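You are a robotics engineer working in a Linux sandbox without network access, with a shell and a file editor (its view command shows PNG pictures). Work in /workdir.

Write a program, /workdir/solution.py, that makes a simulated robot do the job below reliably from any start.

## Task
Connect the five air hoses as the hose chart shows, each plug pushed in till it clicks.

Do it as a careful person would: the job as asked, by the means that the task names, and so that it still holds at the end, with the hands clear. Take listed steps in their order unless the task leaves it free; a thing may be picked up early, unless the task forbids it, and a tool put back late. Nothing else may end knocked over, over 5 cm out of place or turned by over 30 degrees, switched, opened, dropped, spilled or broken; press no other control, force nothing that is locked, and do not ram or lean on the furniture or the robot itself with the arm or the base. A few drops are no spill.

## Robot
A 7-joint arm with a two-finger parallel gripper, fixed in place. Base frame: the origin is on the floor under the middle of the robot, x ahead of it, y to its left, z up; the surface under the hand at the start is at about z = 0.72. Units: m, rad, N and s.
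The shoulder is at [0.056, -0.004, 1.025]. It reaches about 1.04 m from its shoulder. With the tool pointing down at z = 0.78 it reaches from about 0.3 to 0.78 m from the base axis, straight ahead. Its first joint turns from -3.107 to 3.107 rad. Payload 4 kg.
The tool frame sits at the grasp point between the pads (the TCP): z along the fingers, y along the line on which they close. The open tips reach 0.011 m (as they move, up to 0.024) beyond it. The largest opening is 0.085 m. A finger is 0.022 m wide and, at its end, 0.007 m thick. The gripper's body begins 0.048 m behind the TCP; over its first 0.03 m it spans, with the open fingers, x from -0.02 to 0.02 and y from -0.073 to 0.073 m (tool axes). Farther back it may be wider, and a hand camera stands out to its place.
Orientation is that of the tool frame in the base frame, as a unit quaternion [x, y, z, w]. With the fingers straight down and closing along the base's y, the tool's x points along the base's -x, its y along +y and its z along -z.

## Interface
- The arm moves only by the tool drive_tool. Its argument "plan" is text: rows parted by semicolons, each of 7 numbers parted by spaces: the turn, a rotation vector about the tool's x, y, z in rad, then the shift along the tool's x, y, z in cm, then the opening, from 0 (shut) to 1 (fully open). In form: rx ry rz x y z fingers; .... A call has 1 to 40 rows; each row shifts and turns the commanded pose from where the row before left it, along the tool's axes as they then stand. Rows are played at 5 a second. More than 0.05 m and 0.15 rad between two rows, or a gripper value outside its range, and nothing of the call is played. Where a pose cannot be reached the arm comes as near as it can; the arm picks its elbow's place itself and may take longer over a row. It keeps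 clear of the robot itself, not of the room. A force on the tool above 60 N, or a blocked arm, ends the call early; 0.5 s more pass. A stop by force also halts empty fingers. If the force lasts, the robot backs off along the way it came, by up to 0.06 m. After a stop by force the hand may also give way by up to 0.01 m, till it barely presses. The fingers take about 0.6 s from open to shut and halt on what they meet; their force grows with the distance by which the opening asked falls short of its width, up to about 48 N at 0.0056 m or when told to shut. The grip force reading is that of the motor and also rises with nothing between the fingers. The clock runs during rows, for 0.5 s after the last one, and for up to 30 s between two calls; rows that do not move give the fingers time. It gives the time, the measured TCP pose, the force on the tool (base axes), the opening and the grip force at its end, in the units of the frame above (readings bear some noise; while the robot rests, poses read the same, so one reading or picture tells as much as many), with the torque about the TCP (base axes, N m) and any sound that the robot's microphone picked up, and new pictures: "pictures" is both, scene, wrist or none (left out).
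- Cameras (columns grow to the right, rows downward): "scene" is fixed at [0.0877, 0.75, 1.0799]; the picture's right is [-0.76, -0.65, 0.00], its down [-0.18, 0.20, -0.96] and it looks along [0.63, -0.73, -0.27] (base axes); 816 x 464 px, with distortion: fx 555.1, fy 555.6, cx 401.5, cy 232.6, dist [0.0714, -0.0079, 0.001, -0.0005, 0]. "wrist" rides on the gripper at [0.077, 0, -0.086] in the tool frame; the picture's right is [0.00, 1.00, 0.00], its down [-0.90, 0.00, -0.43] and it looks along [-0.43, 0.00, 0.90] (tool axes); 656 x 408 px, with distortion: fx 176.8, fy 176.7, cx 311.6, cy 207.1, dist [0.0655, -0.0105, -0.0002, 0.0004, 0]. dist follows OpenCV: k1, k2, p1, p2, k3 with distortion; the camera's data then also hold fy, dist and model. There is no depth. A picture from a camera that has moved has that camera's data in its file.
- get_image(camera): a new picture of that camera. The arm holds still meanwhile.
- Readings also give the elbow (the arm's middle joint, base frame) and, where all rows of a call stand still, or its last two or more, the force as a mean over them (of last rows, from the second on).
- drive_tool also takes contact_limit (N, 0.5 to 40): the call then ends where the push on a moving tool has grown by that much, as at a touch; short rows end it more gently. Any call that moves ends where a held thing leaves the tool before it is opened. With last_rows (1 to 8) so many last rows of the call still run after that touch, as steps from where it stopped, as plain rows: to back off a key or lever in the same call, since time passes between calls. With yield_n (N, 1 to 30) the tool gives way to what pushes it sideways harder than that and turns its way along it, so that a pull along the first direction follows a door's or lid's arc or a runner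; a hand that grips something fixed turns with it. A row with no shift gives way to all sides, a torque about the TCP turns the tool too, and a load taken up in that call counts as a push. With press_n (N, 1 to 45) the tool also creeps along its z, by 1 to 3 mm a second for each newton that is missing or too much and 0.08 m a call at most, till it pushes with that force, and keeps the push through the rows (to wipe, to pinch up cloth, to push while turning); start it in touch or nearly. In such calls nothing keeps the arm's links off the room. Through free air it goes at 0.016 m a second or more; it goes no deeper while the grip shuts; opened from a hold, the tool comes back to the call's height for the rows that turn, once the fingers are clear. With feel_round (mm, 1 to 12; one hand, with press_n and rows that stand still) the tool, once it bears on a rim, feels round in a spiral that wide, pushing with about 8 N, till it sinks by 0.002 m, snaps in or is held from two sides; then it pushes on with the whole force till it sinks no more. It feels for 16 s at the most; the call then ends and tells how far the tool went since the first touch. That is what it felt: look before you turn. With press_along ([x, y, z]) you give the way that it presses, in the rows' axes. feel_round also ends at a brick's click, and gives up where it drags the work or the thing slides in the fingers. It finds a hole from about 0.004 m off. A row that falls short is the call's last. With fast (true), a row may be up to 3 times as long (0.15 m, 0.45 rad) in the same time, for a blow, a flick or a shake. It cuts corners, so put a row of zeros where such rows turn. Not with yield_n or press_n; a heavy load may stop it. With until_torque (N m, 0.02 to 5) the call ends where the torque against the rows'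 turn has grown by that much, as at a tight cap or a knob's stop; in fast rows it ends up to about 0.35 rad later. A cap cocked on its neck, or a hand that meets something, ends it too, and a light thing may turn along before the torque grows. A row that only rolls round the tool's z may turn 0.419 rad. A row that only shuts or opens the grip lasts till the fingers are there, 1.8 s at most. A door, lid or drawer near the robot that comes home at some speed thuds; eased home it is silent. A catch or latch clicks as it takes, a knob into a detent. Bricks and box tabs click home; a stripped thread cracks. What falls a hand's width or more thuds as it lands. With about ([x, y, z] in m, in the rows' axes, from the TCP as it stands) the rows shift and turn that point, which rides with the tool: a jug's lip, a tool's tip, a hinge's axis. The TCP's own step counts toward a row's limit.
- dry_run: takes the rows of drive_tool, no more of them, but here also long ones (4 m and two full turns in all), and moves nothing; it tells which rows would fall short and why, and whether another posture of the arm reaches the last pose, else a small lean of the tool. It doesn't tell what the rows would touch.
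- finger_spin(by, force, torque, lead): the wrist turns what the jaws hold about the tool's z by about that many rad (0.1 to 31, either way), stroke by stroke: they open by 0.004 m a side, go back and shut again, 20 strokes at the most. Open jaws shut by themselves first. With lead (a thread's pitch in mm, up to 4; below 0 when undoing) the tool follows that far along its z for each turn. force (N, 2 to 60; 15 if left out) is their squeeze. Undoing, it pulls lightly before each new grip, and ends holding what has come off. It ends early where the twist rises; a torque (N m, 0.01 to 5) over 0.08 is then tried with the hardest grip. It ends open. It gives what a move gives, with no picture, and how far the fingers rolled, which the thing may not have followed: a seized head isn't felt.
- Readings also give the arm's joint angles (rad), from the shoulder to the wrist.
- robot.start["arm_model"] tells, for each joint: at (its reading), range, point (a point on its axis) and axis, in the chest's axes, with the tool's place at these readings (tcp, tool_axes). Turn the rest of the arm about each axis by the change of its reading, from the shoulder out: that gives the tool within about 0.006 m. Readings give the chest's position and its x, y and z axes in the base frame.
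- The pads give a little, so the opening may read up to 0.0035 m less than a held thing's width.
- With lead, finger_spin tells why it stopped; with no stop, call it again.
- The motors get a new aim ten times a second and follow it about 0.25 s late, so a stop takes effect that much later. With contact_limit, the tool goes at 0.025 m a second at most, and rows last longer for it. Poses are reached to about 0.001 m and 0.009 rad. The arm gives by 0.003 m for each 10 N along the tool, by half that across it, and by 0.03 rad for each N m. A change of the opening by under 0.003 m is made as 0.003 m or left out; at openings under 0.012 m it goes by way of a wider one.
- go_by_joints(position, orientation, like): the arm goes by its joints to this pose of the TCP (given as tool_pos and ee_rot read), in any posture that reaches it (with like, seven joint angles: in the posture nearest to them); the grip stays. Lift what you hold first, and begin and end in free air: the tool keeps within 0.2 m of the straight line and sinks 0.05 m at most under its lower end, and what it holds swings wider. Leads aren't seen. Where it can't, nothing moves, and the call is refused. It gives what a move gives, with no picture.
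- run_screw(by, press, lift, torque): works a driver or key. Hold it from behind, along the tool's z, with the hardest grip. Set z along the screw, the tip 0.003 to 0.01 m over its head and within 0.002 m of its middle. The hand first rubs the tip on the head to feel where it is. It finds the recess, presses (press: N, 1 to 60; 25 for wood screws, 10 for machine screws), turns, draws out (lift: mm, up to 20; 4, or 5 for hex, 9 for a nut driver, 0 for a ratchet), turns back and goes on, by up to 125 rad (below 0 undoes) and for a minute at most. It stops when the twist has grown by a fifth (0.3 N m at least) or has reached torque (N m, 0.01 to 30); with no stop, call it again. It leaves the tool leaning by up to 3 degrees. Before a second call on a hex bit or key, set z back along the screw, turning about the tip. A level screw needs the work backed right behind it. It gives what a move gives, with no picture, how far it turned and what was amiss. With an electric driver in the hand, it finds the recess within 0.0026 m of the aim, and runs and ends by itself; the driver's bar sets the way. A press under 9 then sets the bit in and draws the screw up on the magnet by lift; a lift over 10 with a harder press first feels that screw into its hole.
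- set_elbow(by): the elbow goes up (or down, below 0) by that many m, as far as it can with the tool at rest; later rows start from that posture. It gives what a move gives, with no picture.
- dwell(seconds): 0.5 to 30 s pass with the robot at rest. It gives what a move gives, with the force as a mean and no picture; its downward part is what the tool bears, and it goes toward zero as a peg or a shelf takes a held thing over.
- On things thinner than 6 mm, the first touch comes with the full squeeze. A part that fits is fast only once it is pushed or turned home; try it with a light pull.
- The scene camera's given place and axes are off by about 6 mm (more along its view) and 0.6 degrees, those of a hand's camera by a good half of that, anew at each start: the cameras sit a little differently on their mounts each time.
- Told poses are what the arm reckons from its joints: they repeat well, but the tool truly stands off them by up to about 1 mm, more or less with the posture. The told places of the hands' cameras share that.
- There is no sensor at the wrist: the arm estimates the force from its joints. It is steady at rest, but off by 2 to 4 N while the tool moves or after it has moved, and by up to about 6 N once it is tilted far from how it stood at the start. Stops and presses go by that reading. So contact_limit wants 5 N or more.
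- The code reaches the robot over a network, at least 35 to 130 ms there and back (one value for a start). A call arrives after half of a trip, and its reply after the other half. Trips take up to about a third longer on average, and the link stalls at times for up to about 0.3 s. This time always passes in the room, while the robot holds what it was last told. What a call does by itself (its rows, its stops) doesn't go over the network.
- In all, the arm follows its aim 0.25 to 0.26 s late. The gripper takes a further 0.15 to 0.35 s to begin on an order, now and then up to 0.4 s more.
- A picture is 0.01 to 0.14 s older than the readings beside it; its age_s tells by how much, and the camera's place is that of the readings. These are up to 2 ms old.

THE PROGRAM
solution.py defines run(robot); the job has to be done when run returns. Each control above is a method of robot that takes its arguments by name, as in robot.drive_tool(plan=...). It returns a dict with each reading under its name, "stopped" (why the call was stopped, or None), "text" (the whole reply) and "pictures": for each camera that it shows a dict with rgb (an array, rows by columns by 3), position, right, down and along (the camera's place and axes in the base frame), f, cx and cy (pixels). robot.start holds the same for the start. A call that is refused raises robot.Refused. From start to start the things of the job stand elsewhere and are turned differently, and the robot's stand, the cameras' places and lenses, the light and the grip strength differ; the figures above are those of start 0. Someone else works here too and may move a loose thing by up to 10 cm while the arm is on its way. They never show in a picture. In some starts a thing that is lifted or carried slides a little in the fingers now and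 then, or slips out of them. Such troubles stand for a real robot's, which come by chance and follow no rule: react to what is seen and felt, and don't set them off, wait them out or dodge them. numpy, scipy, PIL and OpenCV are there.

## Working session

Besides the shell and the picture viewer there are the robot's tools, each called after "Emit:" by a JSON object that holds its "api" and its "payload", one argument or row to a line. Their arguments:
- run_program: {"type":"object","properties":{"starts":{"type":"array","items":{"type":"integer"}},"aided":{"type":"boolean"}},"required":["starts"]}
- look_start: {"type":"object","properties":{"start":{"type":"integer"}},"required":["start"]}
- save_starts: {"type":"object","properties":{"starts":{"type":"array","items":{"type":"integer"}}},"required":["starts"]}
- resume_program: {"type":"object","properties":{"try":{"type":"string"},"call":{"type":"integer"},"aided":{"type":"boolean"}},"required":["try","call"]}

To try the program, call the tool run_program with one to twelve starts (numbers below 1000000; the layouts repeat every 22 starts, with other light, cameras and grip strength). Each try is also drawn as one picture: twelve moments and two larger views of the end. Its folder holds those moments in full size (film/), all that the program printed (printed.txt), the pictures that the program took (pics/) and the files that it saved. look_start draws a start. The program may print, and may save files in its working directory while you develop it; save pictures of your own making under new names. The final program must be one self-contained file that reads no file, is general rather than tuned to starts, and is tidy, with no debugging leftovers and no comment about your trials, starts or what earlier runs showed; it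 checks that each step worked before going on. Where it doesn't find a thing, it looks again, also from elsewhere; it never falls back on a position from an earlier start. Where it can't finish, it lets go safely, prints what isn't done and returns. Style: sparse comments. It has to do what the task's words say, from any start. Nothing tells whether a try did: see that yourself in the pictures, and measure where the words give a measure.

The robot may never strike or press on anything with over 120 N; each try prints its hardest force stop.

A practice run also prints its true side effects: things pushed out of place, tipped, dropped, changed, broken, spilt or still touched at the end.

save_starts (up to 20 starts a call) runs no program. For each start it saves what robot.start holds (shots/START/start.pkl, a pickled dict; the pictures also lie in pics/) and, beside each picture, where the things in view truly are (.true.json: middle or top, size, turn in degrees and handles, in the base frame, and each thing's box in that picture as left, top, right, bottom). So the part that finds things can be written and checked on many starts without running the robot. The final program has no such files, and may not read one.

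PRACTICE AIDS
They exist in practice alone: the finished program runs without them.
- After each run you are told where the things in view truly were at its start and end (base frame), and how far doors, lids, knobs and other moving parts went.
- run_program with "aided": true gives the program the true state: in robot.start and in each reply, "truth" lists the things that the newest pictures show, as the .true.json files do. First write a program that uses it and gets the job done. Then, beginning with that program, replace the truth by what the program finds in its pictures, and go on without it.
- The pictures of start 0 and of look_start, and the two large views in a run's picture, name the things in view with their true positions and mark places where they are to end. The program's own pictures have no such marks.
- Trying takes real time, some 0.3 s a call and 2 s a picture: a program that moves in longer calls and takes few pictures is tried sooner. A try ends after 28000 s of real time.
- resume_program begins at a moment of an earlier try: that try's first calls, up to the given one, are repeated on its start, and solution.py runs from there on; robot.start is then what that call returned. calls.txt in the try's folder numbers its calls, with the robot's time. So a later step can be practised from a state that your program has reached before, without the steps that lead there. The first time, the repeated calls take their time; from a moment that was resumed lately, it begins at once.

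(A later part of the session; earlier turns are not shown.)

```bash
cd /workdir; cat src/30_plug.py src/40_arm.py
```

```text
# A plug's parts along its axis, from its middle: (from, to, radius, radius).
HOSE_END, FERRULE = (-0.040, -0.0241, 0.003, 0.003), (-0.0241, -0.0148, 0.0032, 0.0044)
BODY, STEM = (-0.0148, 0.0099, 0.0074, 0.0074), (0.0099, 0.0235, 0.0028, 0.0028)
PLUG_RADIUS, PLUG_TIP = BODY[2], STEM[1]
HUE_RANGE = {"red": (0.08, 0.5), "yellow": (0.08, 0.48), "green": (0.06, 0.32), "blue": (0.08, 0.38)}


def pointing(yaw, pitch=0.0):
    return np.stack(np.broadcast_arrays(np.cos(yaw) * np.cos(pitch), np.sin(yaw) * np.cos(pitch), np.sin(pitch)), -1)


def draw_plug(camera, centre, axis, window, fine=4):
    """The share of each pixel of the window that the hose's end, ferrule, body and stem cover."""
    left, top, width, height = window
    across = np.cross(axis, centre - camera.position)
    across /= np.linalg.norm(across)
    angles = np.linspace(0, 2 * PI, 24, endpoint=False)[:, None]
    ring = np.cos(angles) * across + np.sin(angles) * np.cross(axis, across)
    level = (camera.position - centre) @ axis
    parts = list(enumerate((HOSE_END, FERRULE, BODY, STEM)))
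    canvas = np.zeros((height * fine, width * fine, 4), np.uint8)
    for k, (s0, s1, r0, r1) in sorted(parts, key=lambda p: -max(p[1][0] - level, level - p[1][1])):
        pixels = camera.project(centre + np.r_[s0 * axis + r0 * ring, s1 * axis + r1 * ring])
        corners = np.round(((pixels - [left, top] + 0.5) * fine - 0.5) * 16).astype(np.int32)
        cv2.fillConvexPoly(canvas, cv2.convexHull(corners), (255 * np.eye(4)[k]).tolist(), cv2.LINE_8, 4)
    return cv2.GaussianBlur(cv2.resize(canvas, (width, height), interpolation=cv2.INTER_AREA) / 255, (0, 0), 0.7)


def descend(cost, count):
    simplex = np.r_[np.zeros((1, count)), 1.5 * np.eye(count)]
    best = minimize(cost, np.zeros(count), method="Nelder-Mead",
                    options={"initial_simplex": simplex, "xatol": 0.1, "fatol": 0.01})
    return best.x, best.fun


class View:
    """A wrist picture with its camera in the rig frame."""

    def __init__(self, reply, rig):
        self.rig = rig
        self.camera = rig.camera(reply["pictures"]["wrist"])
        self.in_hand = hand_camera(reply, rig.mount)
        self.free = finger_free(reply, rig.mount)
        self.image = white_balanced(self.camera.picture["rgb"])
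        hue = hues(self.image)
        self.stains = {colour: np.clip((hue[colour] - low) / (high - low), 0, 1.1)
                       for colour, (low, high) in HUE_RANGE.items()}
        light = np.log(self.image.max(2) + 4)
        rays = self.camera.rays(np.stack(np.mgrid[:light.shape[0], :light.shape[1]][::-1], -1))
        spots = self.camera.position + rays * (rig.table - self.camera.position[2]) / np.minimum(rays[..., 2:], -1e-3)
        self.on_table = (self.free * (spots[..., 0] > EDGE + 0.002)).astype(np.float32)
        ground = (cv2.GaussianBlur(light * self.on_table, (0, 0), 16)
                  / (cv2.GaussianBlur(self.on_table, (0, 0), 16) + 1e-6))
        grey = np.clip((0.26 - np.max(list(hue.values()), axis=0)) / 0.08, 0, 1)
        self.stains["black"] = np.clip((ground - light) / 0.4, -1.2, 1.1) * grey * self.on_table

    def telling(self, colour):
        """1 where the picture tells whether that colour is there: black shows only against the table."""
        return self.on_table if colour == "black" else self.free

    def shows(self, points):
        """Whether neither the gripper nor the rig hides the points."""
        ray = self.camera.position - points
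        clear = sample(self.free, self.camera.project(points)) > 0.99
        for height in (0.012, 0.035, 0.06, 0.085):
            above = points + ray * (np.maximum(self.rig.table + height - points[..., 2:], 0) / ray[..., 2:])
            clear &= ~((above[..., 0] > (-0.002 if height == 0.035 else 0.018)) & (above[..., 0] < 0.092)
                       & (above[..., 1] > -0.208) & (above[..., 1] < 0.282))
        return clear

    def likeness(self, colour, centres, yaws):
        """A quick measure of how well plugs lying at these places and headings match the picture."""
        axis, ray = pointing(yaws), centres - self.camera.position
        across = np.cross(axis, ray)
        width = np.linalg.norm(across, axis=-1, keepdims=True)
        overhang = 0.006 * np.abs((axis * ray).sum(-1, keepdims=True)) / width

        def mean(lengths, widths, outward=0):
            s, w = (a.ravel()[:, None, None] / 1000 for a in np.meshgrid(lengths, widths))
            pixels = self.camera.project(centres + (s + outward * overhang) * axis + w * across / width)
            seen = sample(self.telling(colour), pixels) > 0.99
            value = np.maximum(sample(self.stains[colour], pixels), -2 if outward else 0)
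            value = (value * seen).sum(0) / np.maximum(seen.sum(0), 1)
            return np.where(seen.mean(0) > 0.4, value, np.nan)

        along = (-11, -5, 1, 6)
        body = np.minimum.reduce([mean(along, [-5]), mean(along, [5]), mean([-11], [-4, 4]), mean([6], [-4, 4])])
        body = 0.5 * (body + mean(along, (-4, 0, 4)))
        flanks = np.nan_to_num(0.5 * (mean(along, [10.5]) + mean(along, [-10.5])))
        ahead = np.nan_to_num(mean((13, 18), (-1.5, 0, 1.5), 1))
        hose = np.nan_to_num(mean((-29, -33, -37), (-1.5, 1.5)) - mean((-29, -33, -37), (-6.5, 6.5)))
        neck = np.nan_to_num(mean([-18], (-2, 0, 2), -1))
        return np.nan_to_num(0.8 * body - 0.3 * flanks - 0.6 * np.maximum(ahead, neck) + 0.25 * hose, nan=-1)

    def matcher(self, colour, camera, centre, axis):
        """A function that tells, for plugs near this one, what share of the picture's pattern they leave open."""
        spine = camera.project(centre + np.outer([-0.028, 0.018], axis))
        margin = int(0.011 * camera.focal[0] / max((centre - camera.position) @ camera.axes[:, 2], 0.05)) + 1
        low = np.maximum(spine.min(0).astype(int) - margin, 0)
        high = np.minimum(spine.max(0).astype(int) + margin + 1, self.free.shape[::-1])
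        if (high - low).min() < 5 or (spine < 0).any():
            return None
        box = np.s_[low[1]:high[1], low[0]:high[0]]
        near = np.zeros(self.free[box].shape, np.uint8)
        cv2.line(near, *(spine - low).astype(int).tolist(), 1, 2 * margin)
        used = (near > 0) & (self.telling(colour)[box] > 0)
        if used.sum() < 0.4 * near.sum():
            return None
        values = self.stains[colour][box][used] + 2

        def misfit(centre, axis):
            hose, ferrule, body, stem = np.moveaxis(draw_plug(camera, centre, axis, (*low, *(high - low))), 2, 0)
            terms = [body + hose]
            if colour == "black":
                terms += [-ferrule - 0.7 * stem, body - cv2.GaussianBlur(body, (0, 0), 0.2 * margin) * body]
            model = np.stack([term[used] for term in terms] + [np.ones(len(values))], 1)
            matt = values + body[used] * np.maximum(2.2 - values, 0) * (colour == "black")
            return np.mean((model @ nnls(model, matt)[0] - matt) ** 2) / (matt.var() + 0.005)

        return misfit

    def fit_plug(self, colour, centre, yaw):
        """Fits a lying plug's drawing to the picture: (centre, yaw, share of the pattern explained)."""
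        for _ in range(3):
            misfit = self.matcher(colour, self.camera, centre, unit(yaw))
            if misfit is None:
                return centre, yaw, 0.0
            x, rest = descend(lambda x: misfit(centre + [x[0] / 1000, x[1] / 1000, 0], unit(yaw + x[2] / 20)), 3)
            centre, yaw = centre + [x[0] / 1000, x[1] / 1000, 0], wrap(yaw + x[2] / 20)
            if np.linalg.norm(x) < 2.5:
                return centre, yaw, 1 - rest
        return centre, yaw, 0.0

    def plugs(self, colour, around, reach):
        """The plugs of that colour that lie near a place, best first, as (centre, yaw, score)."""
        steps = np.arange(-reach, reach, 0.0025)
        cells = grid(around[0] + steps, around[1] + steps, self.rig.table + PLUG_RADIUS)
        seen = self.shows(cells) & (cells[..., 0] > EDGE - 0.01)
        flat = np.abs(sample(self.stains[colour], self.camera.project(cells))) * seen
        blob = (ndimage.gaussian_filter(flat, 2) - 0.7 * ndimage.gaussian_filter(flat, 6)) * seen
        centres = cells.reshape(-1, 3)[np.argsort(-blob, axis=None)[:min((blob > 0.2).sum(), 1500)]]
        if not len(centres):
            return []
        yaws = np.arange(30) * rad(12)
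        scores = np.array([self.likeness(colour, centres, np.full(len(centres), yaw)) for yaw in yaws])
        fitted = []
        while scores.max() > 0.3 and len(fitted) < 10:
            i, j = np.unravel_index(scores.argmax(), scores.shape)
            fitted.append(self.fit_plug(colour, centres[j], yaws[i]))
            alike = np.abs(wrap(yaws - yaws[i])) < rad(30), np.linalg.norm(centres - centres[j], axis=1) < 0.012
            scores[np.outer(*alike)] = 0
        found = []
        for plug in sorted(fitted, key=lambda p: -p[2]):
            if all(np.linalg.norm(plug[0] - other[0]) > 0.02 for other in found):
                found.append(plug)
        return found

    def held_plug(self, colour, depth, resting=False):
        """Where the plug sits in the fingers: (how far ahead of the TCP, how far beyond it, pitch, score).

        depth is how far beyond the TCP it is expected; a resting plug that is tilted stands higher.
        """
        def placed(x):
            ahead, beyond, pitch = start + x[:3] * [0.001, 0.001, rad(3)]
            return np.array([-ahead, x[3] / 2000, beyond]), np.array([-np.cos(pitch), 0, -np.sin(pitch)])

        def cost(x):
            centre, axis = placed(x)
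            off = centre[2] - depth + resting * 0.009 * abs(axis[2])
            return misfit(centre, axis) + 0.003 * (off / 0.001) ** 2 + 0.002 * x[3] ** 2

        start = np.array([GRIP_BEHIND, depth, 0.0])
        misfit = self.matcher(colour, self.in_hand, *placed(np.zeros(4)))
        start[0] += min(np.arange(-20, 21, 2), key=lambda x: cost(np.array([x, 0, 0, 0]))) / 1000
        for _ in range(2):
            misfit = self.matcher(colour, self.in_hand, *placed(np.zeros(4)))
            x, rest = descend(cost, 4)
            start += x[:3] * [0.001, 0.001, rad(3)]
        return (*start, 1 - rest)

    def flat(self, colour, points):
        """The stain of that colour at points on the table; 0 where they are hidden."""
        return np.clip(sample(self.stains[colour], self.camera.project(points)), 0, 1) * self.shows(points)

    def clutter(self, points, besides=None):
        """How much there is of any other hose at points on the table."""
        return np.max([np.clip(self.flat(colour, points) * 2 - 1, 0, 1) * (0.4 if colour == "black" else 1)
                       for colour in CHART if colour != besides], axis=0)

    def trace(self, colour, start, yaw, length):
        """Follows a hose on the table from a place and heading on: points 4 mm apart."""
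        paths = np.array([[[start[0], start[1], self.rig.table + 0.004]]])
        yaws, scores = np.array([yaw]), np.zeros(1)
        turns = rad(np.array([-16, -8, -3, 0, 3, 8, 16]))
        for _ in range(int(length / 0.008)):
            yaws = (yaws[:, None] + turns).ravel()
            paths = np.repeat(paths, len(turns), 0)
            new = paths[:, -1:] + pointing(yaws)[:, None] * np.array([[0.004], [0.008]])
            aside = pointing(yaws + PI / 2)[:, None] * 0.007
            ridge = self.flat(colour, new) - 0.5 * np.minimum(self.flat(colour, new + aside), self.flat(colour, new - aside))
            gain = np.where(self.shows(new), np.maximum(ridge, 0.4 * self.clutter(new, colour)), 0.3).sum(1)
            scores = (scores[:, None] - 6 * turns ** 2).ravel() + gain
            paths = np.concatenate([paths, new], 1)
            order = np.argsort(-scores)
            places = np.round(np.c_[paths[order, -1, :2] / 0.002, yaws[order] / 0.15])
            kept = order[np.sort(np.unique(places, axis=0, return_index=True)[1])[:80]]
            paths, yaws, scores = paths[kept], yaws[kept], scores[kept]
        return paths[0]

    def covered(self, colour, path):
        """At how many points of its path a hose lies under another."""
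        others = np.max([self.flat(other, path) for other in CHART if other != colour], axis=0)
        return int(((others > 0.5) & (self.flat(colour, path) < 0.35)).sum())


class Arm:
    """Keeps the commanded pose and turns poses of the rig frame into rows."""

    def __init__(self, robot):
        self.robot, self.reply = robot, robot.start
        self.rig = Rig(0.0, 0.0, 0.0)
        self.opening = min(self.reply["gripper_width"], FULL_OPEN)
        self.position, self.axes = self.measured()
        bearing = np.arctan2(self.position[1], self.position[0])
        # The yaw is counted on through whole turns, in step with the last joint.
        near = bearing - PI + self.reply["joint angles"][6]
        self.yaw = near + wrap(np.arctan2(-self.axes[1, 0], -self.axes[0, 0]) - near)

    def measured(self):
        return np.array(self.reply["tool_pos"]), Rotation.from_quat(self.reply["ee_rot"]).as_matrix()

    def local(self, position, axes):
        yaw, pitch, roll = Rotation.from_matrix(axes * [-1, 1, -1]).as_euler("ZYX")
        yaw = self.yaw + wrap(yaw - self.yaw) - self.rig.yaw
        return np.r_[(position - self.rig.origin) @ self.rig.axes, yaw, -pitch, roll]

    @property
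    def pose(self):
        return self.local(self.position, self.axes)

    @property
    def actual(self):
        return self.local(*self.measured())

    @property
    def force(self):
        return np.array(self.reply.get("mean force", self.reply["contact_force"])) @ self.rig.axes

    def leaned(self, pose, may_pitch=True):
        """The pose with the least lean that keeps the wrist neither too near the shoulder nor too far."""
        offset = pose[:3] - (SHOULDER - self.rig.origin) @ self.rig.axes
        outward = np.arctan2(offset[1], offset[0]) - pose[3]
        way = np.array([-np.cos(outward) * may_pitch, -np.sin(outward)])
        way /= np.linalg.norm(way) + 1e-9
        for lean in sorted(rad(np.arange(-35, 36)), key=abs):
            leaned = np.r_[pose[:4], lean * way]
            if NEAREST <= np.linalg.norm(offset - HAND_LENGTH * tool_axes(leaned)[:, 2]) <= FARTHEST:
                return leaned
        return np.r_[pose[:4], 0, 0]

    def steps(self, poses, step, turn):
        here, out = self.pose, []
        for pose in poses:
            pose = self.leaned(np.array(pose)) if len(pose) == 4 else np.array(pose)
            change = pose - here
            n = int(np.ceil(max(np.linalg.norm(change[:3]) / step, np.abs(change[3:]).sum() / turn, 1e-9)))
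            out += [here + change * (k + 1) / n for k in range(n)]
            here = pose
        return [(self.rig.origin + self.rig.axes @ p[:3], self.rig.axes @ tool_axes(p), self.rig.yaw + p[3])
                for p in out]

    def plan(self, steps):
        position, axes, rows = self.position, self.axes, []
        for next_position, next_axes, _ in steps:
            turn = Rotation.from_matrix(axes.T @ next_axes).as_rotvec()
            shift = 100 * (next_position - position) @ axes
            rows.append(" ".join(f"{x:.6f}" for x in (*turn, *shift, self.opening / FULL_OPEN)))
            position, axes = next_position, next_axes
        return "; ".join(rows)

    def can_reach(self, *poses):
        return "would fall short" not in self.robot.dry_run(plan=self.plan(self.steps(poses, 0.12, 0.5)))

    def go(self, *poses, step=0.04, turn=0.14, opening=None, rest=1, look=False, limit=None):
        """Moves through the poses. Gives False if the move was stopped on its way."""
        if opening is not None:
            self.opening = opening
        steps = self.steps(poses or [self.pose], step, turn)
        steps += steps[-1:] * rest
        far = np.linalg.norm(steps[-1][0] - self.position) > 0.012
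        self.heard = ""
        while steps:
            batch, steps = steps[:40], steps[40:]
            options = {"contact_limit": limit} if limit else {}
            if look and not steps:
                options["pictures"] = "wrist"
            self.reply = self.robot.drive_tool(plan=self.plan(batch), **options)
            self.heard += str(self.reply.get("heard", ""))
            if "on the row's line" in str(self.reply["stopped"]):
                self.resume_on(batch)
                return False
            if self.reply["stopped"] or "out of reach" in self.reply["text"]:
                self.yaw = min(batch, key=lambda b: np.linalg.norm(b[1] - self.measured()[1]))[2]
                self.position, self.axes = self.measured()
                return False
            self.position, self.axes, self.yaw = batch[-1]
        if far and np.linalg.norm(self.force) < 5:
            self.catch_up()
        return True

    def catch_up(self):
        """Stops leave the commanded pose a little uncertain; in free air the readings tell it."""
        position, axes = self.measured()
        self.position = self.position + 0.4 * (position - self.position)
        self.axes = self.axes @ Rotation.from_rotvec(0.3 * Rotation.from_matrix(self.axes.T @ axes).as_rotvec()).as_matrix()

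    def strongest(self):
        """The level push that the wrist's joints can bear, with the fingers pointing down."""
        bend, roll = self.reply["joint angles"][5:]
        return min(WRIST_TORQUE / HAND_LENGTH / max(abs(np.cos(roll)), abs(np.sin(roll) * np.sin(bend))), 50)

    def resume_on(self, batch):
        """After a stop the commanded pose lies on the rows' line, as far along as the tool got."""
        position, axes = self.measured()
        line = [(self.position, self.axes, self.yaw)] + batch
        options = []
        for (p0, a0, yaw), (p1, a1, _) in zip(line, line[1:]):
            turn = Rotation.from_matrix(a0.T @ a1).as_rotvec()
            options += [(p0 + t * (p1 - p0), a0 @ Rotation.from_rotvec(t * turn).as_matrix(), yaw)
                        for t in np.linspace(0, 1, 21)]
        self.position, self.axes, self.yaw = min(
            options, key=lambda o: np.linalg.norm(o[0] - position) + 0.02 * np.linalg.norm(o[1] - axes))

    def grip(self, opening, look=False):
        self.go(opening=opening, rest=4, look=look)
        return self.reply["gripper_width"]
```

```bash
cd /workdir; cat src/50_job.py
```

```text
class Mishap(Exception):
    """A step did not work."""


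# Couplers, blocks, signs, piston rod and chart: the low and the high corner, with z from the table.
OBSTACLES = np.array([[(0, -0.2, 0.029), (0.025, 0.269, 0.051)], [(0.025, -0.208, 0), (0.1, 0.277, 0.072)],
                      [(0.024, -0.2, 0), (0.07, 0.27, 0.097)], [(0.045, -0.228, 0.03), (0.065, -0.2, 0.05)],
                      [(0.12, -0.22, 0), (0.3, 0.28, 0.4)]])
CAMERA_CASE = np.mgrid[0.035:0.095:5j, -0.045:0.045:7j, -0.12:-0.078:2j].reshape(3, -1).T
SEATED = -0.011
CARRY_HEIGHT = 0.35


def rig_distance(points, table):
    points = (points - [0, 0, table])[..., None, :]
    return np.linalg.norm(np.maximum(np.maximum(OBSTACLES[:, 0] - points, points - OBSTACLES[:, 1]), 0), axis=-1).min()


def on_left(colour):
    return PORTS[CHART[colour][1]] > 0


class Job:
    def __init__(self, robot):
        self.arm = Arm(robot)
        self.joined = set()
        self.failures = dict.fromkeys(CHART, 0)
        self.seat = self.free_force = self.colour = None

    @property
    def rig(self):
        return self.arm.rig

    @property
    def table(self):
        return self.arm.rig.table

    def move(self, *poses, **options):
        if not self.arm.go(*poses, **options):
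            raise Mishap(self.arm.reply["stopped"] or "a pose is out of reach")

    def look(self, *poses, **options):
        self.move(*poses, look=True, **options)
        return View(self.arm.reply, self.rig)

    def above(self, pose):
        """The way to a pose, over everything that stands on the table."""
        here = self.arm.pose
        height = max(self.table + 0.12, min(here[2], pose[2]))
        return np.r_[here[:2], max(here[2], height), here[3:]], np.r_[pose[:2], max(pose[2], height), pose[3:]], pose

    def strain(self, place, yaw):
        """How far past its half turn the last joint would have to go there, were the elbow kept upright."""
        line = place + self.rig.origin @ self.rig.axes
        return abs(PI + yaw - np.arctan2(line[1], line[0])) - PI

    def route(self, colour):
        """The port to begin a hose with, and the yaw to come at it with."""
        inner, outer = CHART[colour]
        natural = 0 if on_left(colour) else -2 * PI
        other = -2 * PI - natural
        strain = self.strain(self.rig.port(inner), natural)
        if strain < max(self.strain(self.rig.port(outer), other), rad(10)):
            return outer, natural
        return inner, other

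    def handy(self, place, yaw, side):
        """The yaw, by whole turns, that the wrist can take at that place and that is nearest to the side."""
        yaws = wrap(yaw + PI) - PI + 2 * PI * np.array([-1, 0, 1])
        return min(yaws, key=lambda y: abs(y - side) + 100 * max(self.strain(place, y) - rad(12), 0))

    # Finding the rig

    def spot(self):
        score, x, y, yaw = spot_rig(Camera.told(self.arm.reply["pictures"]["wrist"]))
        note("spot", score)  # dev
        if score > 1.2:
            self.arm.rig = Rig(x, y, yaw)
        return score > 1.2

    def find_rig(self):
        arm = self.arm
        elsewhere = [(0.42 * np.cos(b), 0.42 * np.sin(b), 1.08, b - PI) for b in (0, 0.6, -0.6)]
        while not self.spot():
            if not elsewhere:
                raise Mishap("the rig was not found")
            self.move(elsewhere.pop(0), look=True)
        flipped = arm.pose[3] < -PI
        self.move((-0.06, 0.03, 1.0, arm.pose[3]), (-0.06, 0.03, 0.92, rad(-335 if flipped else -25)), look=True)
        self.spot()
        self.touch_table(rad(-270 if flipped else -90))
        tour = [(-0.055, 0.22, 0.065, -10), (-0.045, 0.12, 0.11, -20), (-0.06, 0.02, 0.065, -35),
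                (-0.09, -0.1, 0.065, -90), (-0.09, 0.15, 0.065, -90), (-0.09, 0.15, 0.065, -270),
                (-0.09, -0.1, 0.065, -270), (-0.06, 0.08, 0.065, -325), (-0.045, -0.03, 0.11, -340),
                (-0.055, -0.15, 0.065, -350)]
        replies = []
        for _ in range(2):
            for u, v, height, yaw in tour[::-1] if arm.pose[3] < -PI else tour:
                arm.go((u, v, self.table + height, rad(yaw)), look=True, opening=FULL_OPEN)
                replies.append(arm.reply)
            count = self.rig.fit(replies)
            note("fit", count, self.table, self.rig.mount.round(4))  # dev
            if count >= 15:
                return
        raise Mishap("the ports were not found")

    def touch_table(self, yaw):
        view = View(self.arm.reply, self.rig)
        patch = grid(np.arange(-0.02, 0.02, 0.003), np.arange(-0.02, 0.02, 0.003), self.table + 0.003)
        v = min((0.03, -0.02, 0.08), key=lambda v: round(view.clutter(patch + [-0.08, v, 0]).mean(), 1))
        self.move((-0.08, v, self.table + 0.08, yaw), opening=0.015)
        if self.arm.go((-0.08, v, self.table + 0.034, yaw), step=0.005, limit=8):
            self.arm.go((-0.08, v, self.table - 0.02, yaw), step=0.001, limit=6)
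        self.rig.table = self.arm.actual[2] - tip_reach(0.015)
        self.move((-0.08, v, self.table + 0.08, yaw))

    # Picking a loose hose up

    def low(self, spot, yaw, opening=2 * PLUG_RADIUS, pitch=None, gap=0.0012):
        """The pose whose finger tips, just off the table, have a plug at that spot between them."""
        pose = self.arm.leaned(np.r_[spot[:2], self.table + 0.025, yaw])
        if pitch is not None:
            pose[4] = pitch
        axes = tool_axes(pose)
        height = gap + np.abs(axes[2]) @ [0.011, opening / 2 + 0.007, tip_reach(opening)]
        pose[:3] = np.r_[spot[:2], self.table + PLUG_RADIUS] + axes[:, 2] * (height - PLUG_RADIUS) / axes[2, 2]
        return pose

    def clearance(self, pose, opening):
        points = np.concatenate([*gripper_parts(opening), CAMERA_CASE])
        return rig_distance(pose[:3] + points @ tool_axes(pose).T, self.table)

    def choose_grip(self, view, colour, centre, yaw):
        """The best way to take a lying plug: (cost, pose, opening)."""
        yaw = self.handy(centre, yaw, self.route(colour)[1])
        finger = np.array([(x, side, z) for x in np.linspace(-0.012, 0.012, 7) for side in (-1, 1) for z in (0, 0.004, 0.008)])
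        options = []
        for pitch, ahead in ((None, 0), (None, 0.004), (-20, 0), (-30, 0.003), (-42, 0.005)):
            for opening in (0.03, 0.022):
                for twist in (0, -12, 12) if opening > 0.025 else (0,):
                    spot = centre + (ahead - GRIP_BEHIND) * unit(yaw)
                    pose = self.low(spot, yaw + rad(twist), pitch=pitch and rad(pitch))
                    if self.clearance(pose, opening) > 0.003:
                        prints = (spot - [0, 0, 0.004] + finger[:, :1] * unit(pose[3])
                                  + finger[:, 1:2] * (opening / 2 + finger[:, 2:] - 0.002) * unit(pose[3] + PI / 2))
                        cost = (6 * view.clutter(prints, colour).mean() + 3 * abs(pose[4]) + 50 * ahead
                                + abs(twist) / 60 + 0.25 * (opening < 0.025))
                        options.append((cost, pose, opening))
        return min(options, key=lambda option: option[0], default=None)

    def loose_plug(self, view, colour, around, reach):
        """The plug of that colour that is best to take: (centre, yaw) or None."""
        found = [(centre, yaw, score) for centre, yaw, score in view.plugs(colour, around, reach)
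                 if score > (0.42 if colour == "black" else 0.65) and centre[0] < (0.08 if colour == "black" else 0.2)]
        note("  plugs", colour, [(c[:2].round(3).tolist(), round(np.degrees(y)), round(float(s), 2)) for c, y, s in found])  # dev
        best = max(found, key=lambda p: p[2] - 2 * max(p[0][0], 0) - 0.1 * np.cos(p[1]), default=None)
        return best and best[:2]

    def next_hose(self, colours):
        """Looks over the table for the hose that is best to take next: (colour, centre, yaw, path)."""
        own = 0.36 if on_left(colours[0]) else -0.29
        alike = [colour for colour in colours if on_left(colour) == on_left(colours[0])]
        for u, v in ((0, own), (0, own * 0.45), (0, own * 1.35), (0.08, own), (0, -own * 0.2), (0, -own)):
            high = self.look(*self.above((-0.02, v, self.table + 0.26, -PI)), opening=FULL_OPEN)
            near = self.look((u - 0.09, v, self.table + 0.15, -PI))
            options = []
            for rank, colour in enumerate(alike):
                plug = self.loose_plug(near, colour, (u - 0.06, v), 0.17)
                grip = plug and self.choose_grip(near, colour, *plug)
                if grip:
                    centre, yaw = plug
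                    path = high.trace(colour, centre - 0.028 * unit(yaw), yaw + PI, 0.23)
                    in_front = -0.215 < centre[1] < 0.285
                    cost = (0.6 * rank + 0.4 * high.covered(colour, path) + grip[0] - 1.5 * in_front
                            + 1.5 * self.failures[colour])
                    note("  cost", colour, round(cost, 2), "covered", high.covered(colour, path), "grip", round(grip[0], 2))  # dev
                    options.append((cost, colour, centre, yaw, path))
            if options:
                return min(options, key=lambda option: option[0])[1:]
        self.failures[colours[0]] += 2
        raise Mishap(f"the {colours[0]} hose was not found")

    def holds_plug(self):
        return 0.0125 < self.arm.reply["gripper_width"] < 0.0165

    def see_seat(self, colour, depth, resting=False):
        """Looks how the plug sits in the closed fingers. Gives whether that could be told."""
        *seat, score = View(self.arm.reply, self.rig).held_plug(colour, depth, resting)
        note("  seat", colour, resting, "%.4f %.4f %.1f %.2f" % (seat[0], seat[1], np.degrees(seat[2]), score), TRUTH(self))  # dev
        if colour == "black" and self.arm.reply.get("truth"): seat, score = TRUE_SEAT(self, seat), 1  # dev
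        if score > 0.45 and abs(seat[2]) < rad(30):
            self.seat = np.array(seat)
            return True
        return False

    def see_resting_seat(self, colour):
        pose = self.arm.actual
        depth = (self.table + PLUG_RADIUS - pose[2]) / tool_axes(pose)[2, 2]
        self.seat = np.array([GRIP_BEHIND, depth, -pose[4]])
        return self.see_seat(colour, depth, resting=True)

    def take(self, colour, centre, yaw):
        """Closes the fingers on a lying plug. Gives whether the grip is square."""
        for _ in range(3):
            yaw = self.handy(centre, yaw, self.route(colour)[1])
            hover = np.r_[(centre - 0.007 * unit(yaw))[:2], self.table + 0.09, yaw]
            while self.clearance(self.arm.leaned(hover), 0.04) < 0.008:
                hover[2] += 0.01
            view = self.look(*self.above(hover), opening=0.04)
            plug = self.loose_plug(view, colour, centre, 0.025) or self.loose_plug(view, colour, centre, 0.12)
            if not plug:
                raise Mishap("the plug is not where it was")
            moved = np.linalg.norm(plug[0] - centre) > 0.01 or abs(wrap(plug[1] - yaw)) > rad(20)
            centre, yaw = plug
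            if not moved:
                break
        grip = self.choose_grip(view, colour, centre, yaw)
        if not grip:
            raise Mishap("there is no room for the fingers")
        _, pose, opening = grip
        self.move(pose + [0, 0, hover[2] - pose[2], 0, 0, 0], pose + [0, 0, 0.025, 0, 0, 0], opening=opening, step=0.02)
        if not self.arm.go(pose, step=0.005, limit=8) and self.arm.actual[2] > pose[2] + 0.002:
            raise Mishap("the fingers met something")
        self.arm.grip(0, look=True)
        if not self.holds_plug():
            raise Mishap("the fingers missed the plug")
        return abs(pose[4]) < rad(12)

    def drag_out(self, colour):
        """Draws a plug that has too little room round it out onto the open table, and lets it go."""
        pose = self.arm.pose
        v = max(pose[1], 0.32) if pose[1] > 0 else min(pose[1], -0.24)
        goal = np.r_[min(pose[0] - 0.05, -0.09), v, pose[2], -PI, pose[4:]]
        lift = np.array([0, 0, 0.012, 0, 0, 0])
        self.move(pose + lift, goal + lift, goal + 0.1 * lift, step=0.012, turn=0.08)
        self.arm.grip(0.026)
        self.move(goal + 6 * lift)

    def lift(self, colour, path):
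        """Takes the held hose off the table, clear of the rig."""
        pose = self.arm.pose
        outward = 1 if pose[1] > 0.035 else -1
        inside = (path[:, 0] > 0.035) & (path[:, 0] < 0.085) & (path[:, 1] > -0.2) & (path[:, 1] < 0.27)
        if inside.sum() > 5:
            tunnel = path[inside][0]
            self.move(pose + [0, 0, 0.012, 0, 0, 0], step=0.01)
            self.move((-0.3, tunnel[1] + outward * 0.05, self.table + 0.04, -PI), step=0.005, turn=0.05, limit=15)
            self.move((-0.22, tunnel[1] + outward * 0.1, self.table + 0.17, -PI), step=0.02)
            pose = self.arm.pose
        v = max(pose[1], 0.33) if outward > 0 else min(pose[1], -0.27)
        if rig_distance(path + [0, 0, 0.03], self.table) < 0.015 and inside.sum() <= 5:
            self.move((*pose[:2], self.table + 0.04, pose[3]), (pose[0], v, self.table + 0.05, pose[3]), step=0.015)
        self.move((pose[0], v, self.table + 0.2, pose[3]), (-0.04, v, self.table + CARRY_HEIGHT, pose[3]), step=0.03, look=True)

    # Plugging in

    def holding(self, centre, yaw):
        """The pose that puts the held plug level at that place."""
        ahead, beyond, pitch = self.seat
        pose = self.arm.leaned(np.r_[centre + [0, 0, beyond], yaw], may_pitch=False)
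        pose[4] = -pitch
        pose[:3] = centre - tool_axes(pose) @ [-ahead, 0, beyond]
        return pose

    def plug_place(self):
        pose = self.arm.actual
        return pose[:3] + tool_axes(pose) @ [-self.seat[0], 0, self.seat[1]]

    def line_up(self, colour, place, side):
        for _ in range(3):
            self.move(self.holding(place, side), step=0.015, turn=0.08, rest=2, look=True)
            if not self.holds_plug():
                raise Mishap("the plug slipped out")
            before = self.seat
            self.see_seat(colour, before[1])
            if (np.abs(self.seat - before) < [0.003, 0.002, rad(4)]).all():
                return

    def push(self, farthest):
        """Pushes on step by step, rocking the plug so that it does not bind. Gives whether it clicked."""
        arm = self.arm
        start, free, stalls = arm.pose, self.free_force, 0
        pose, held = start.copy(), np.array([-self.seat[0], 0, self.seat[1]])
        rocks = rad(np.array([(0, 0, 7), (0, 2.5, 0), (0, 0, 7), (2, 0, 0)]))
        for count in range(24):
            force = arm.force - free
            missed = count > 2 and self.plug_place()[0] + PLUG_TIP < 0.0035
            if "snap" in arm.heard or missed or arm.actual[0] > farthest or stalls > 4:
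                break
            if -force[0] < arm.strongest() - 3:
                pose[:3] += np.r_[0.003, np.clip(force[1:] * 0.00015, -0.001, 0.001)]
                pose[4] = start[4] + rad(0.06) * max(-force[0], 0)
            else:
                stalls += 1
            rock = rocks[stalls % 4] * (-force[0] > 11)
            poses = [pose + np.r_[0, 0, 0, way * rock] for way in (1, -1)]
            for rocked in poses:
                rocked[:3] += (tool_axes(pose) - tool_axes(rocked)) @ held
            arm.go(*poses, pose, step=0.0015, turn=0.07)
        clicked = "snap" in arm.heard
        note("  push", clicked, "F %.0f" % -force[0], "depth %.4f" % (self.plug_place()[0] + PLUG_TIP), "stalls", stalls)  # dev
        arm.go(np.r_[arm.actual[0] - 0.0005, start[1:]], step=0.005)
        return clicked

    def push_from_behind(self, port, side):
        """Pushes a plug that rests in its port by its shoulder, with the fingers round the ferrule."""
        self.seat = np.array([0.011 - BODY[0], 0.018, 0.0])
        behind = self.holding(self.rig.port(port) + [-0.022, 0, 0], side)
        self.move(behind, opening=0.022, step=0.01)
        self.arm.grip(0.0095)
        self.free_force = self.arm.force
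        self.arm.go(behind + [0.005, 0, 0, 0, 0, 0], step=0.002, limit=10)
        return self.push(SEATED + 0.003 - self.seat[0])

    def let_go(self):
        self.arm.grip(0.022)
        pose = self.arm.pose
        self.move(pose + [-0.003, 0, 0.04, 0, 0, 0], np.r_[pose[:4] + [-0.015, 0, 0.085, 0], 0, 0], step=0.02, look=True)

    def insert(self, colour, port, side):
        mouth = self.rig.port(port)
        self.move(self.holding(mouth + [-0.055, 0, 0.03], side), step=0.025, turn=0.1)
        for dv, dz in ((0, 0), (0, 2.5), (0, -2.5), (0, 5), (0, -5), (2.5, 0), (-2.5, 0), (0, 0)):
            line = mouth + [0, dv / 1000, dz / 1000]
            self.line_up(colour, line + [-0.044, 0, 0], side)
            self.move(self.holding(line + [-PLUG_TIP - 0.005, 0, 0], side), step=0.005)
            self.free_force = self.arm.force
            self.arm.go(self.holding(line + [-0.0165, 0, 0], side), step=0.002, limit=12)
            clicked = self.push(-0.0115)
            if not clicked and self.plug_place()[0] + PLUG_TIP > 0.005:
                self.arm.grip(0.022)
                clicked = self.push_from_behind(port, side)
                note("  INSERT from behind", colour, port, clicked, False)  # dev
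                break
            if clicked:
                break
        self.let_go()
        note("  INSERT", colour, port, clicked)  # dev
        if not clicked:
            raise Mishap(f"the plug did not click into port {port}")
        self.joined.add(port)

    def first_end(self, colours):
        colour, centre, yaw, path = self.next_hose(colours)
        self.colour = colour
        if not self.take(colour, centre, yaw):
            return self.drag_out(colour)
        if self.see_resting_seat(colour) and not 0.002 < self.seat[0] < 0.014:
            raise Mishap("the plug is not well between the fingers")
        port, side = self.route(colour)
        pose, height, v = self.arm.pose, self.table + CARRY_HEIGHT, self.rig.sides[port]
        if abs(pose[3] - side) < rad(70) and pose[0] < -0.03:
            self.move((*pose[:2], self.table + 0.045, pose[3]), (-0.06, pose[1], self.table + 0.1, pose[3]), step=0.02)
        else:
            self.lift(colour, path)
            self.move((-0.04, self.arm.pose[1], height, (pose[3] + side) / 2), (0.0, v, height, side), step=0.03, turn=0.12)
            self.move((-0.085, v, height - 0.08, side), (-0.085, v, self.table + 0.12, side), step=0.03)
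        self.insert(colour, port, side)

    # Fetching the end that hangs over the table's edge

    def lane(self, start, end):
        """How far from the ports a plug is best led along the table from one v to another."""
        vs, depth = np.linspace(start, end, 20), 0.135
        for ports in CHART.values():
            if self.joined.issuperset(ports):
                a, b = (PORTS[port] for port in ports)
                within = np.clip(1 - ((2 * vs - a - b) / (abs(a - b) + 0.02)) ** 2, 0, 1)
                depth = max(depth, 0.065 + (0.11 - 0.19 * abs(a - b)) * np.sqrt(within).max())
        return -min(depth, 0.153)

    def pinch_hose(self, colour, port):
        """Pinches a hose about half way from the port that it is plugged into. Gives the length up to there."""
        tail = self.rig.port(port) + [SEATED + FERRULE[0], 0, 0]
        view = self.look(*self.above((-0.16, tail[1], self.table + 0.15, -PI)), opening=FULL_OPEN)
        ray = tail - view.camera.position
        path = view.trace(colour, view.camera.position + ray * (self.table + 0.004 - view.camera.position[2]) / ray[2], PI, 0.2)
        lengths = np.r_[0, np.cumsum(np.linalg.norm(np.diff(path, axis=0), axis=1))] + tail[0] - path[0, 0]
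        options = []
        for k in np.flatnonzero((lengths > 0.115) & (lengths < 0.155) & (np.minimum.accumulate(path[:, 0]) > EDGE + 0.014)):
            along = path[k + 2] - path[k - 3]
            yaw = np.arctan2(along[1], along[0])
            patch = path[k] + grid(np.linspace(-0.012, 0.012, 7), np.linspace(-0.024, 0.024, 17), 0) @ turn_z(yaw).T
            seen = view.flat(colour, path[k - 3:k + 3]).mean()
            options.append((10 * view.clutter(patch, colour).mean() + 10 * abs(lengths[k] - 0.14) - seen, seen, k, yaw))
        _, seen, k, yaw = min(options, default=(0, 0, 0, 0))
        note("  hose", path[k].round(3), round(np.degrees(yaw)), round(seen, 2), round(lengths[k], 3))  # dev
        if seen < 0.3:
            raise Mishap(f"the {colour} hose was not found")
        pinch = self.low(path[k], self.handy(path[k], yaw, -PI), gap=0.0025)
        self.move(pinch + [0, 0, 0.05, 0, 0, 0], pinch + [0, 0, 0.03, 0, 0, 0], opening=0.034, step=0.025)
        self.arm.go(pinch, step=0.005, limit=8)
        if not 0.003 < self.arm.grip(0) < 0.008:
            raise Mishap("the fingers missed the hose")
        return lengths[k]

    def fetch(self, colour, port, sweep):
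        """Swings a hose's free end onto the table and runs the fingers along it to the plug."""
        arm, v = self.arm, self.rig.sides[port]

        def station(aside, degrees, inward=0.0, **options):
            return self.low(np.array([lane + inward, v + sweep * aside]), -PI - sweep * rad(degrees), **options)

        length = self.pinch_hose(colour, port)
        lane = max(self.lane(v + sweep * 0.07, v + sweep * 0.21), -0.035 - 0.84 * length)
        aside = np.sqrt((0.885 * length) ** 2 - (lane + 0.035) ** 2)
        pose, up = arm.pose, np.array([0, 0, 1, 0, 0, 0])
        raised = 0.88 * pose[:2] + 0.12 * np.array([-0.035, v])
        self.move((*raised, self.table + 0.11, pose[3]), station(aside - 0.015, 100) + 0.075 * up, step=0.02)
        self.move(station(aside, 100) + 0.013 * up, step=0.015)
        arm.go(station(aside, 95, gap=0.0015), step=0.004, limit=8, look=True)
        if arm.reply["gripper_width"] < 0.003:
            raise Mishap("the hose slipped out")
        arm.grip(0.016)
        self.move(station(aside + 0.025, 80, gap=0.0015), step=0.008)
        before, aside = aside + 0.04, 0.15
        natural = 97 + 370 * (lane + 0.135)
        for _ in range(7):
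            # With the fingers askew, the plug's shoulder cannot catch on them.
            self.move(*(station(s, 55, 0.006, opening=0.046, gap=0.002) for s in (before, aside)),
                      opening=0.046, step=0.008, turn=0.1, look=True)
            self.move(station(aside, natural), opening=0.03, step=0.004)
            width = arm.grip(0, look=True)
            if not 0.003 < width < 0.0165:
                break
            ahead = 0.031 if width < 0.0055 else 0.027
            if self.holds_plug():
                self.see_resting_seat(colour)
                ahead = self.seat[0]
                if ahead < 0.0145:
                    if ahead > -0.003:
                        return
                    break
            before, aside = aside, aside + ahead - 0.009
        raise Mishap("the plug got away")

    def second_end(self, colour):
        self.colour = colour
        first, second = sorted(CHART[colour], key=lambda port: port not in self.joined)
        sweep = np.sign(PORTS[second] - PORTS[first])
        side = -PI - sweep * PI
        self.fetch(colour, first, sweep)
        pose = self.arm.pose
        self.move((*pose[:2], self.table + 0.07, pose[3]), step=0.02, look=True)
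        self.see_seat(colour, self.seat[1])
        self.move((*pose[:2], self.table + 0.09, pose[3]),
                  (-0.075, self.rig.sides[second] + sweep * 0.03, self.table + 0.1, side + sweep * rad(30)), step=0.02, turn=0.1)
        self.insert(colour, second, side)

    # The whole job

    def recover(self):
        self.arm.grip(0.024)
        self.arm.go(self.arm.pose + [0, 0, 0.04, 0, 0, 0], self.arm.pose[:4] + [0, 0, 0.08, 0], step=0.02)

    def connect_all(self):
        for _ in range(30):
            left = [colour for colour in ("yellow", "red", "black", "blue", "green")
                    if not self.joined.issuperset(CHART[colour]) and self.failures[colour] < 4]
            begun = [colour for colour in left if self.joined.intersection(CHART[colour])]
            if not left:
                return
            self.colour = None
            try:
                self.second_end(begun[0]) if begun else self.first_end(left)
            except Mishap as mishap:
                note("  MISHAP", self.colour, mishap)  # dev
                if self.colour:
                    self.failures[self.colour] += 1
                self.recover()


def run(robot):
    job = Job(robot)
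    job.find_rig()
    job.connect_all()
    for v in (0.19, 0.04, -0.12):
        job.look(*job.above((-0.06, v, job.table + 0.13, -PI)), opening=FULL_OPEN)
    job.move((-0.1, 0.03, job.table + 0.28, -PI), look=True)
```

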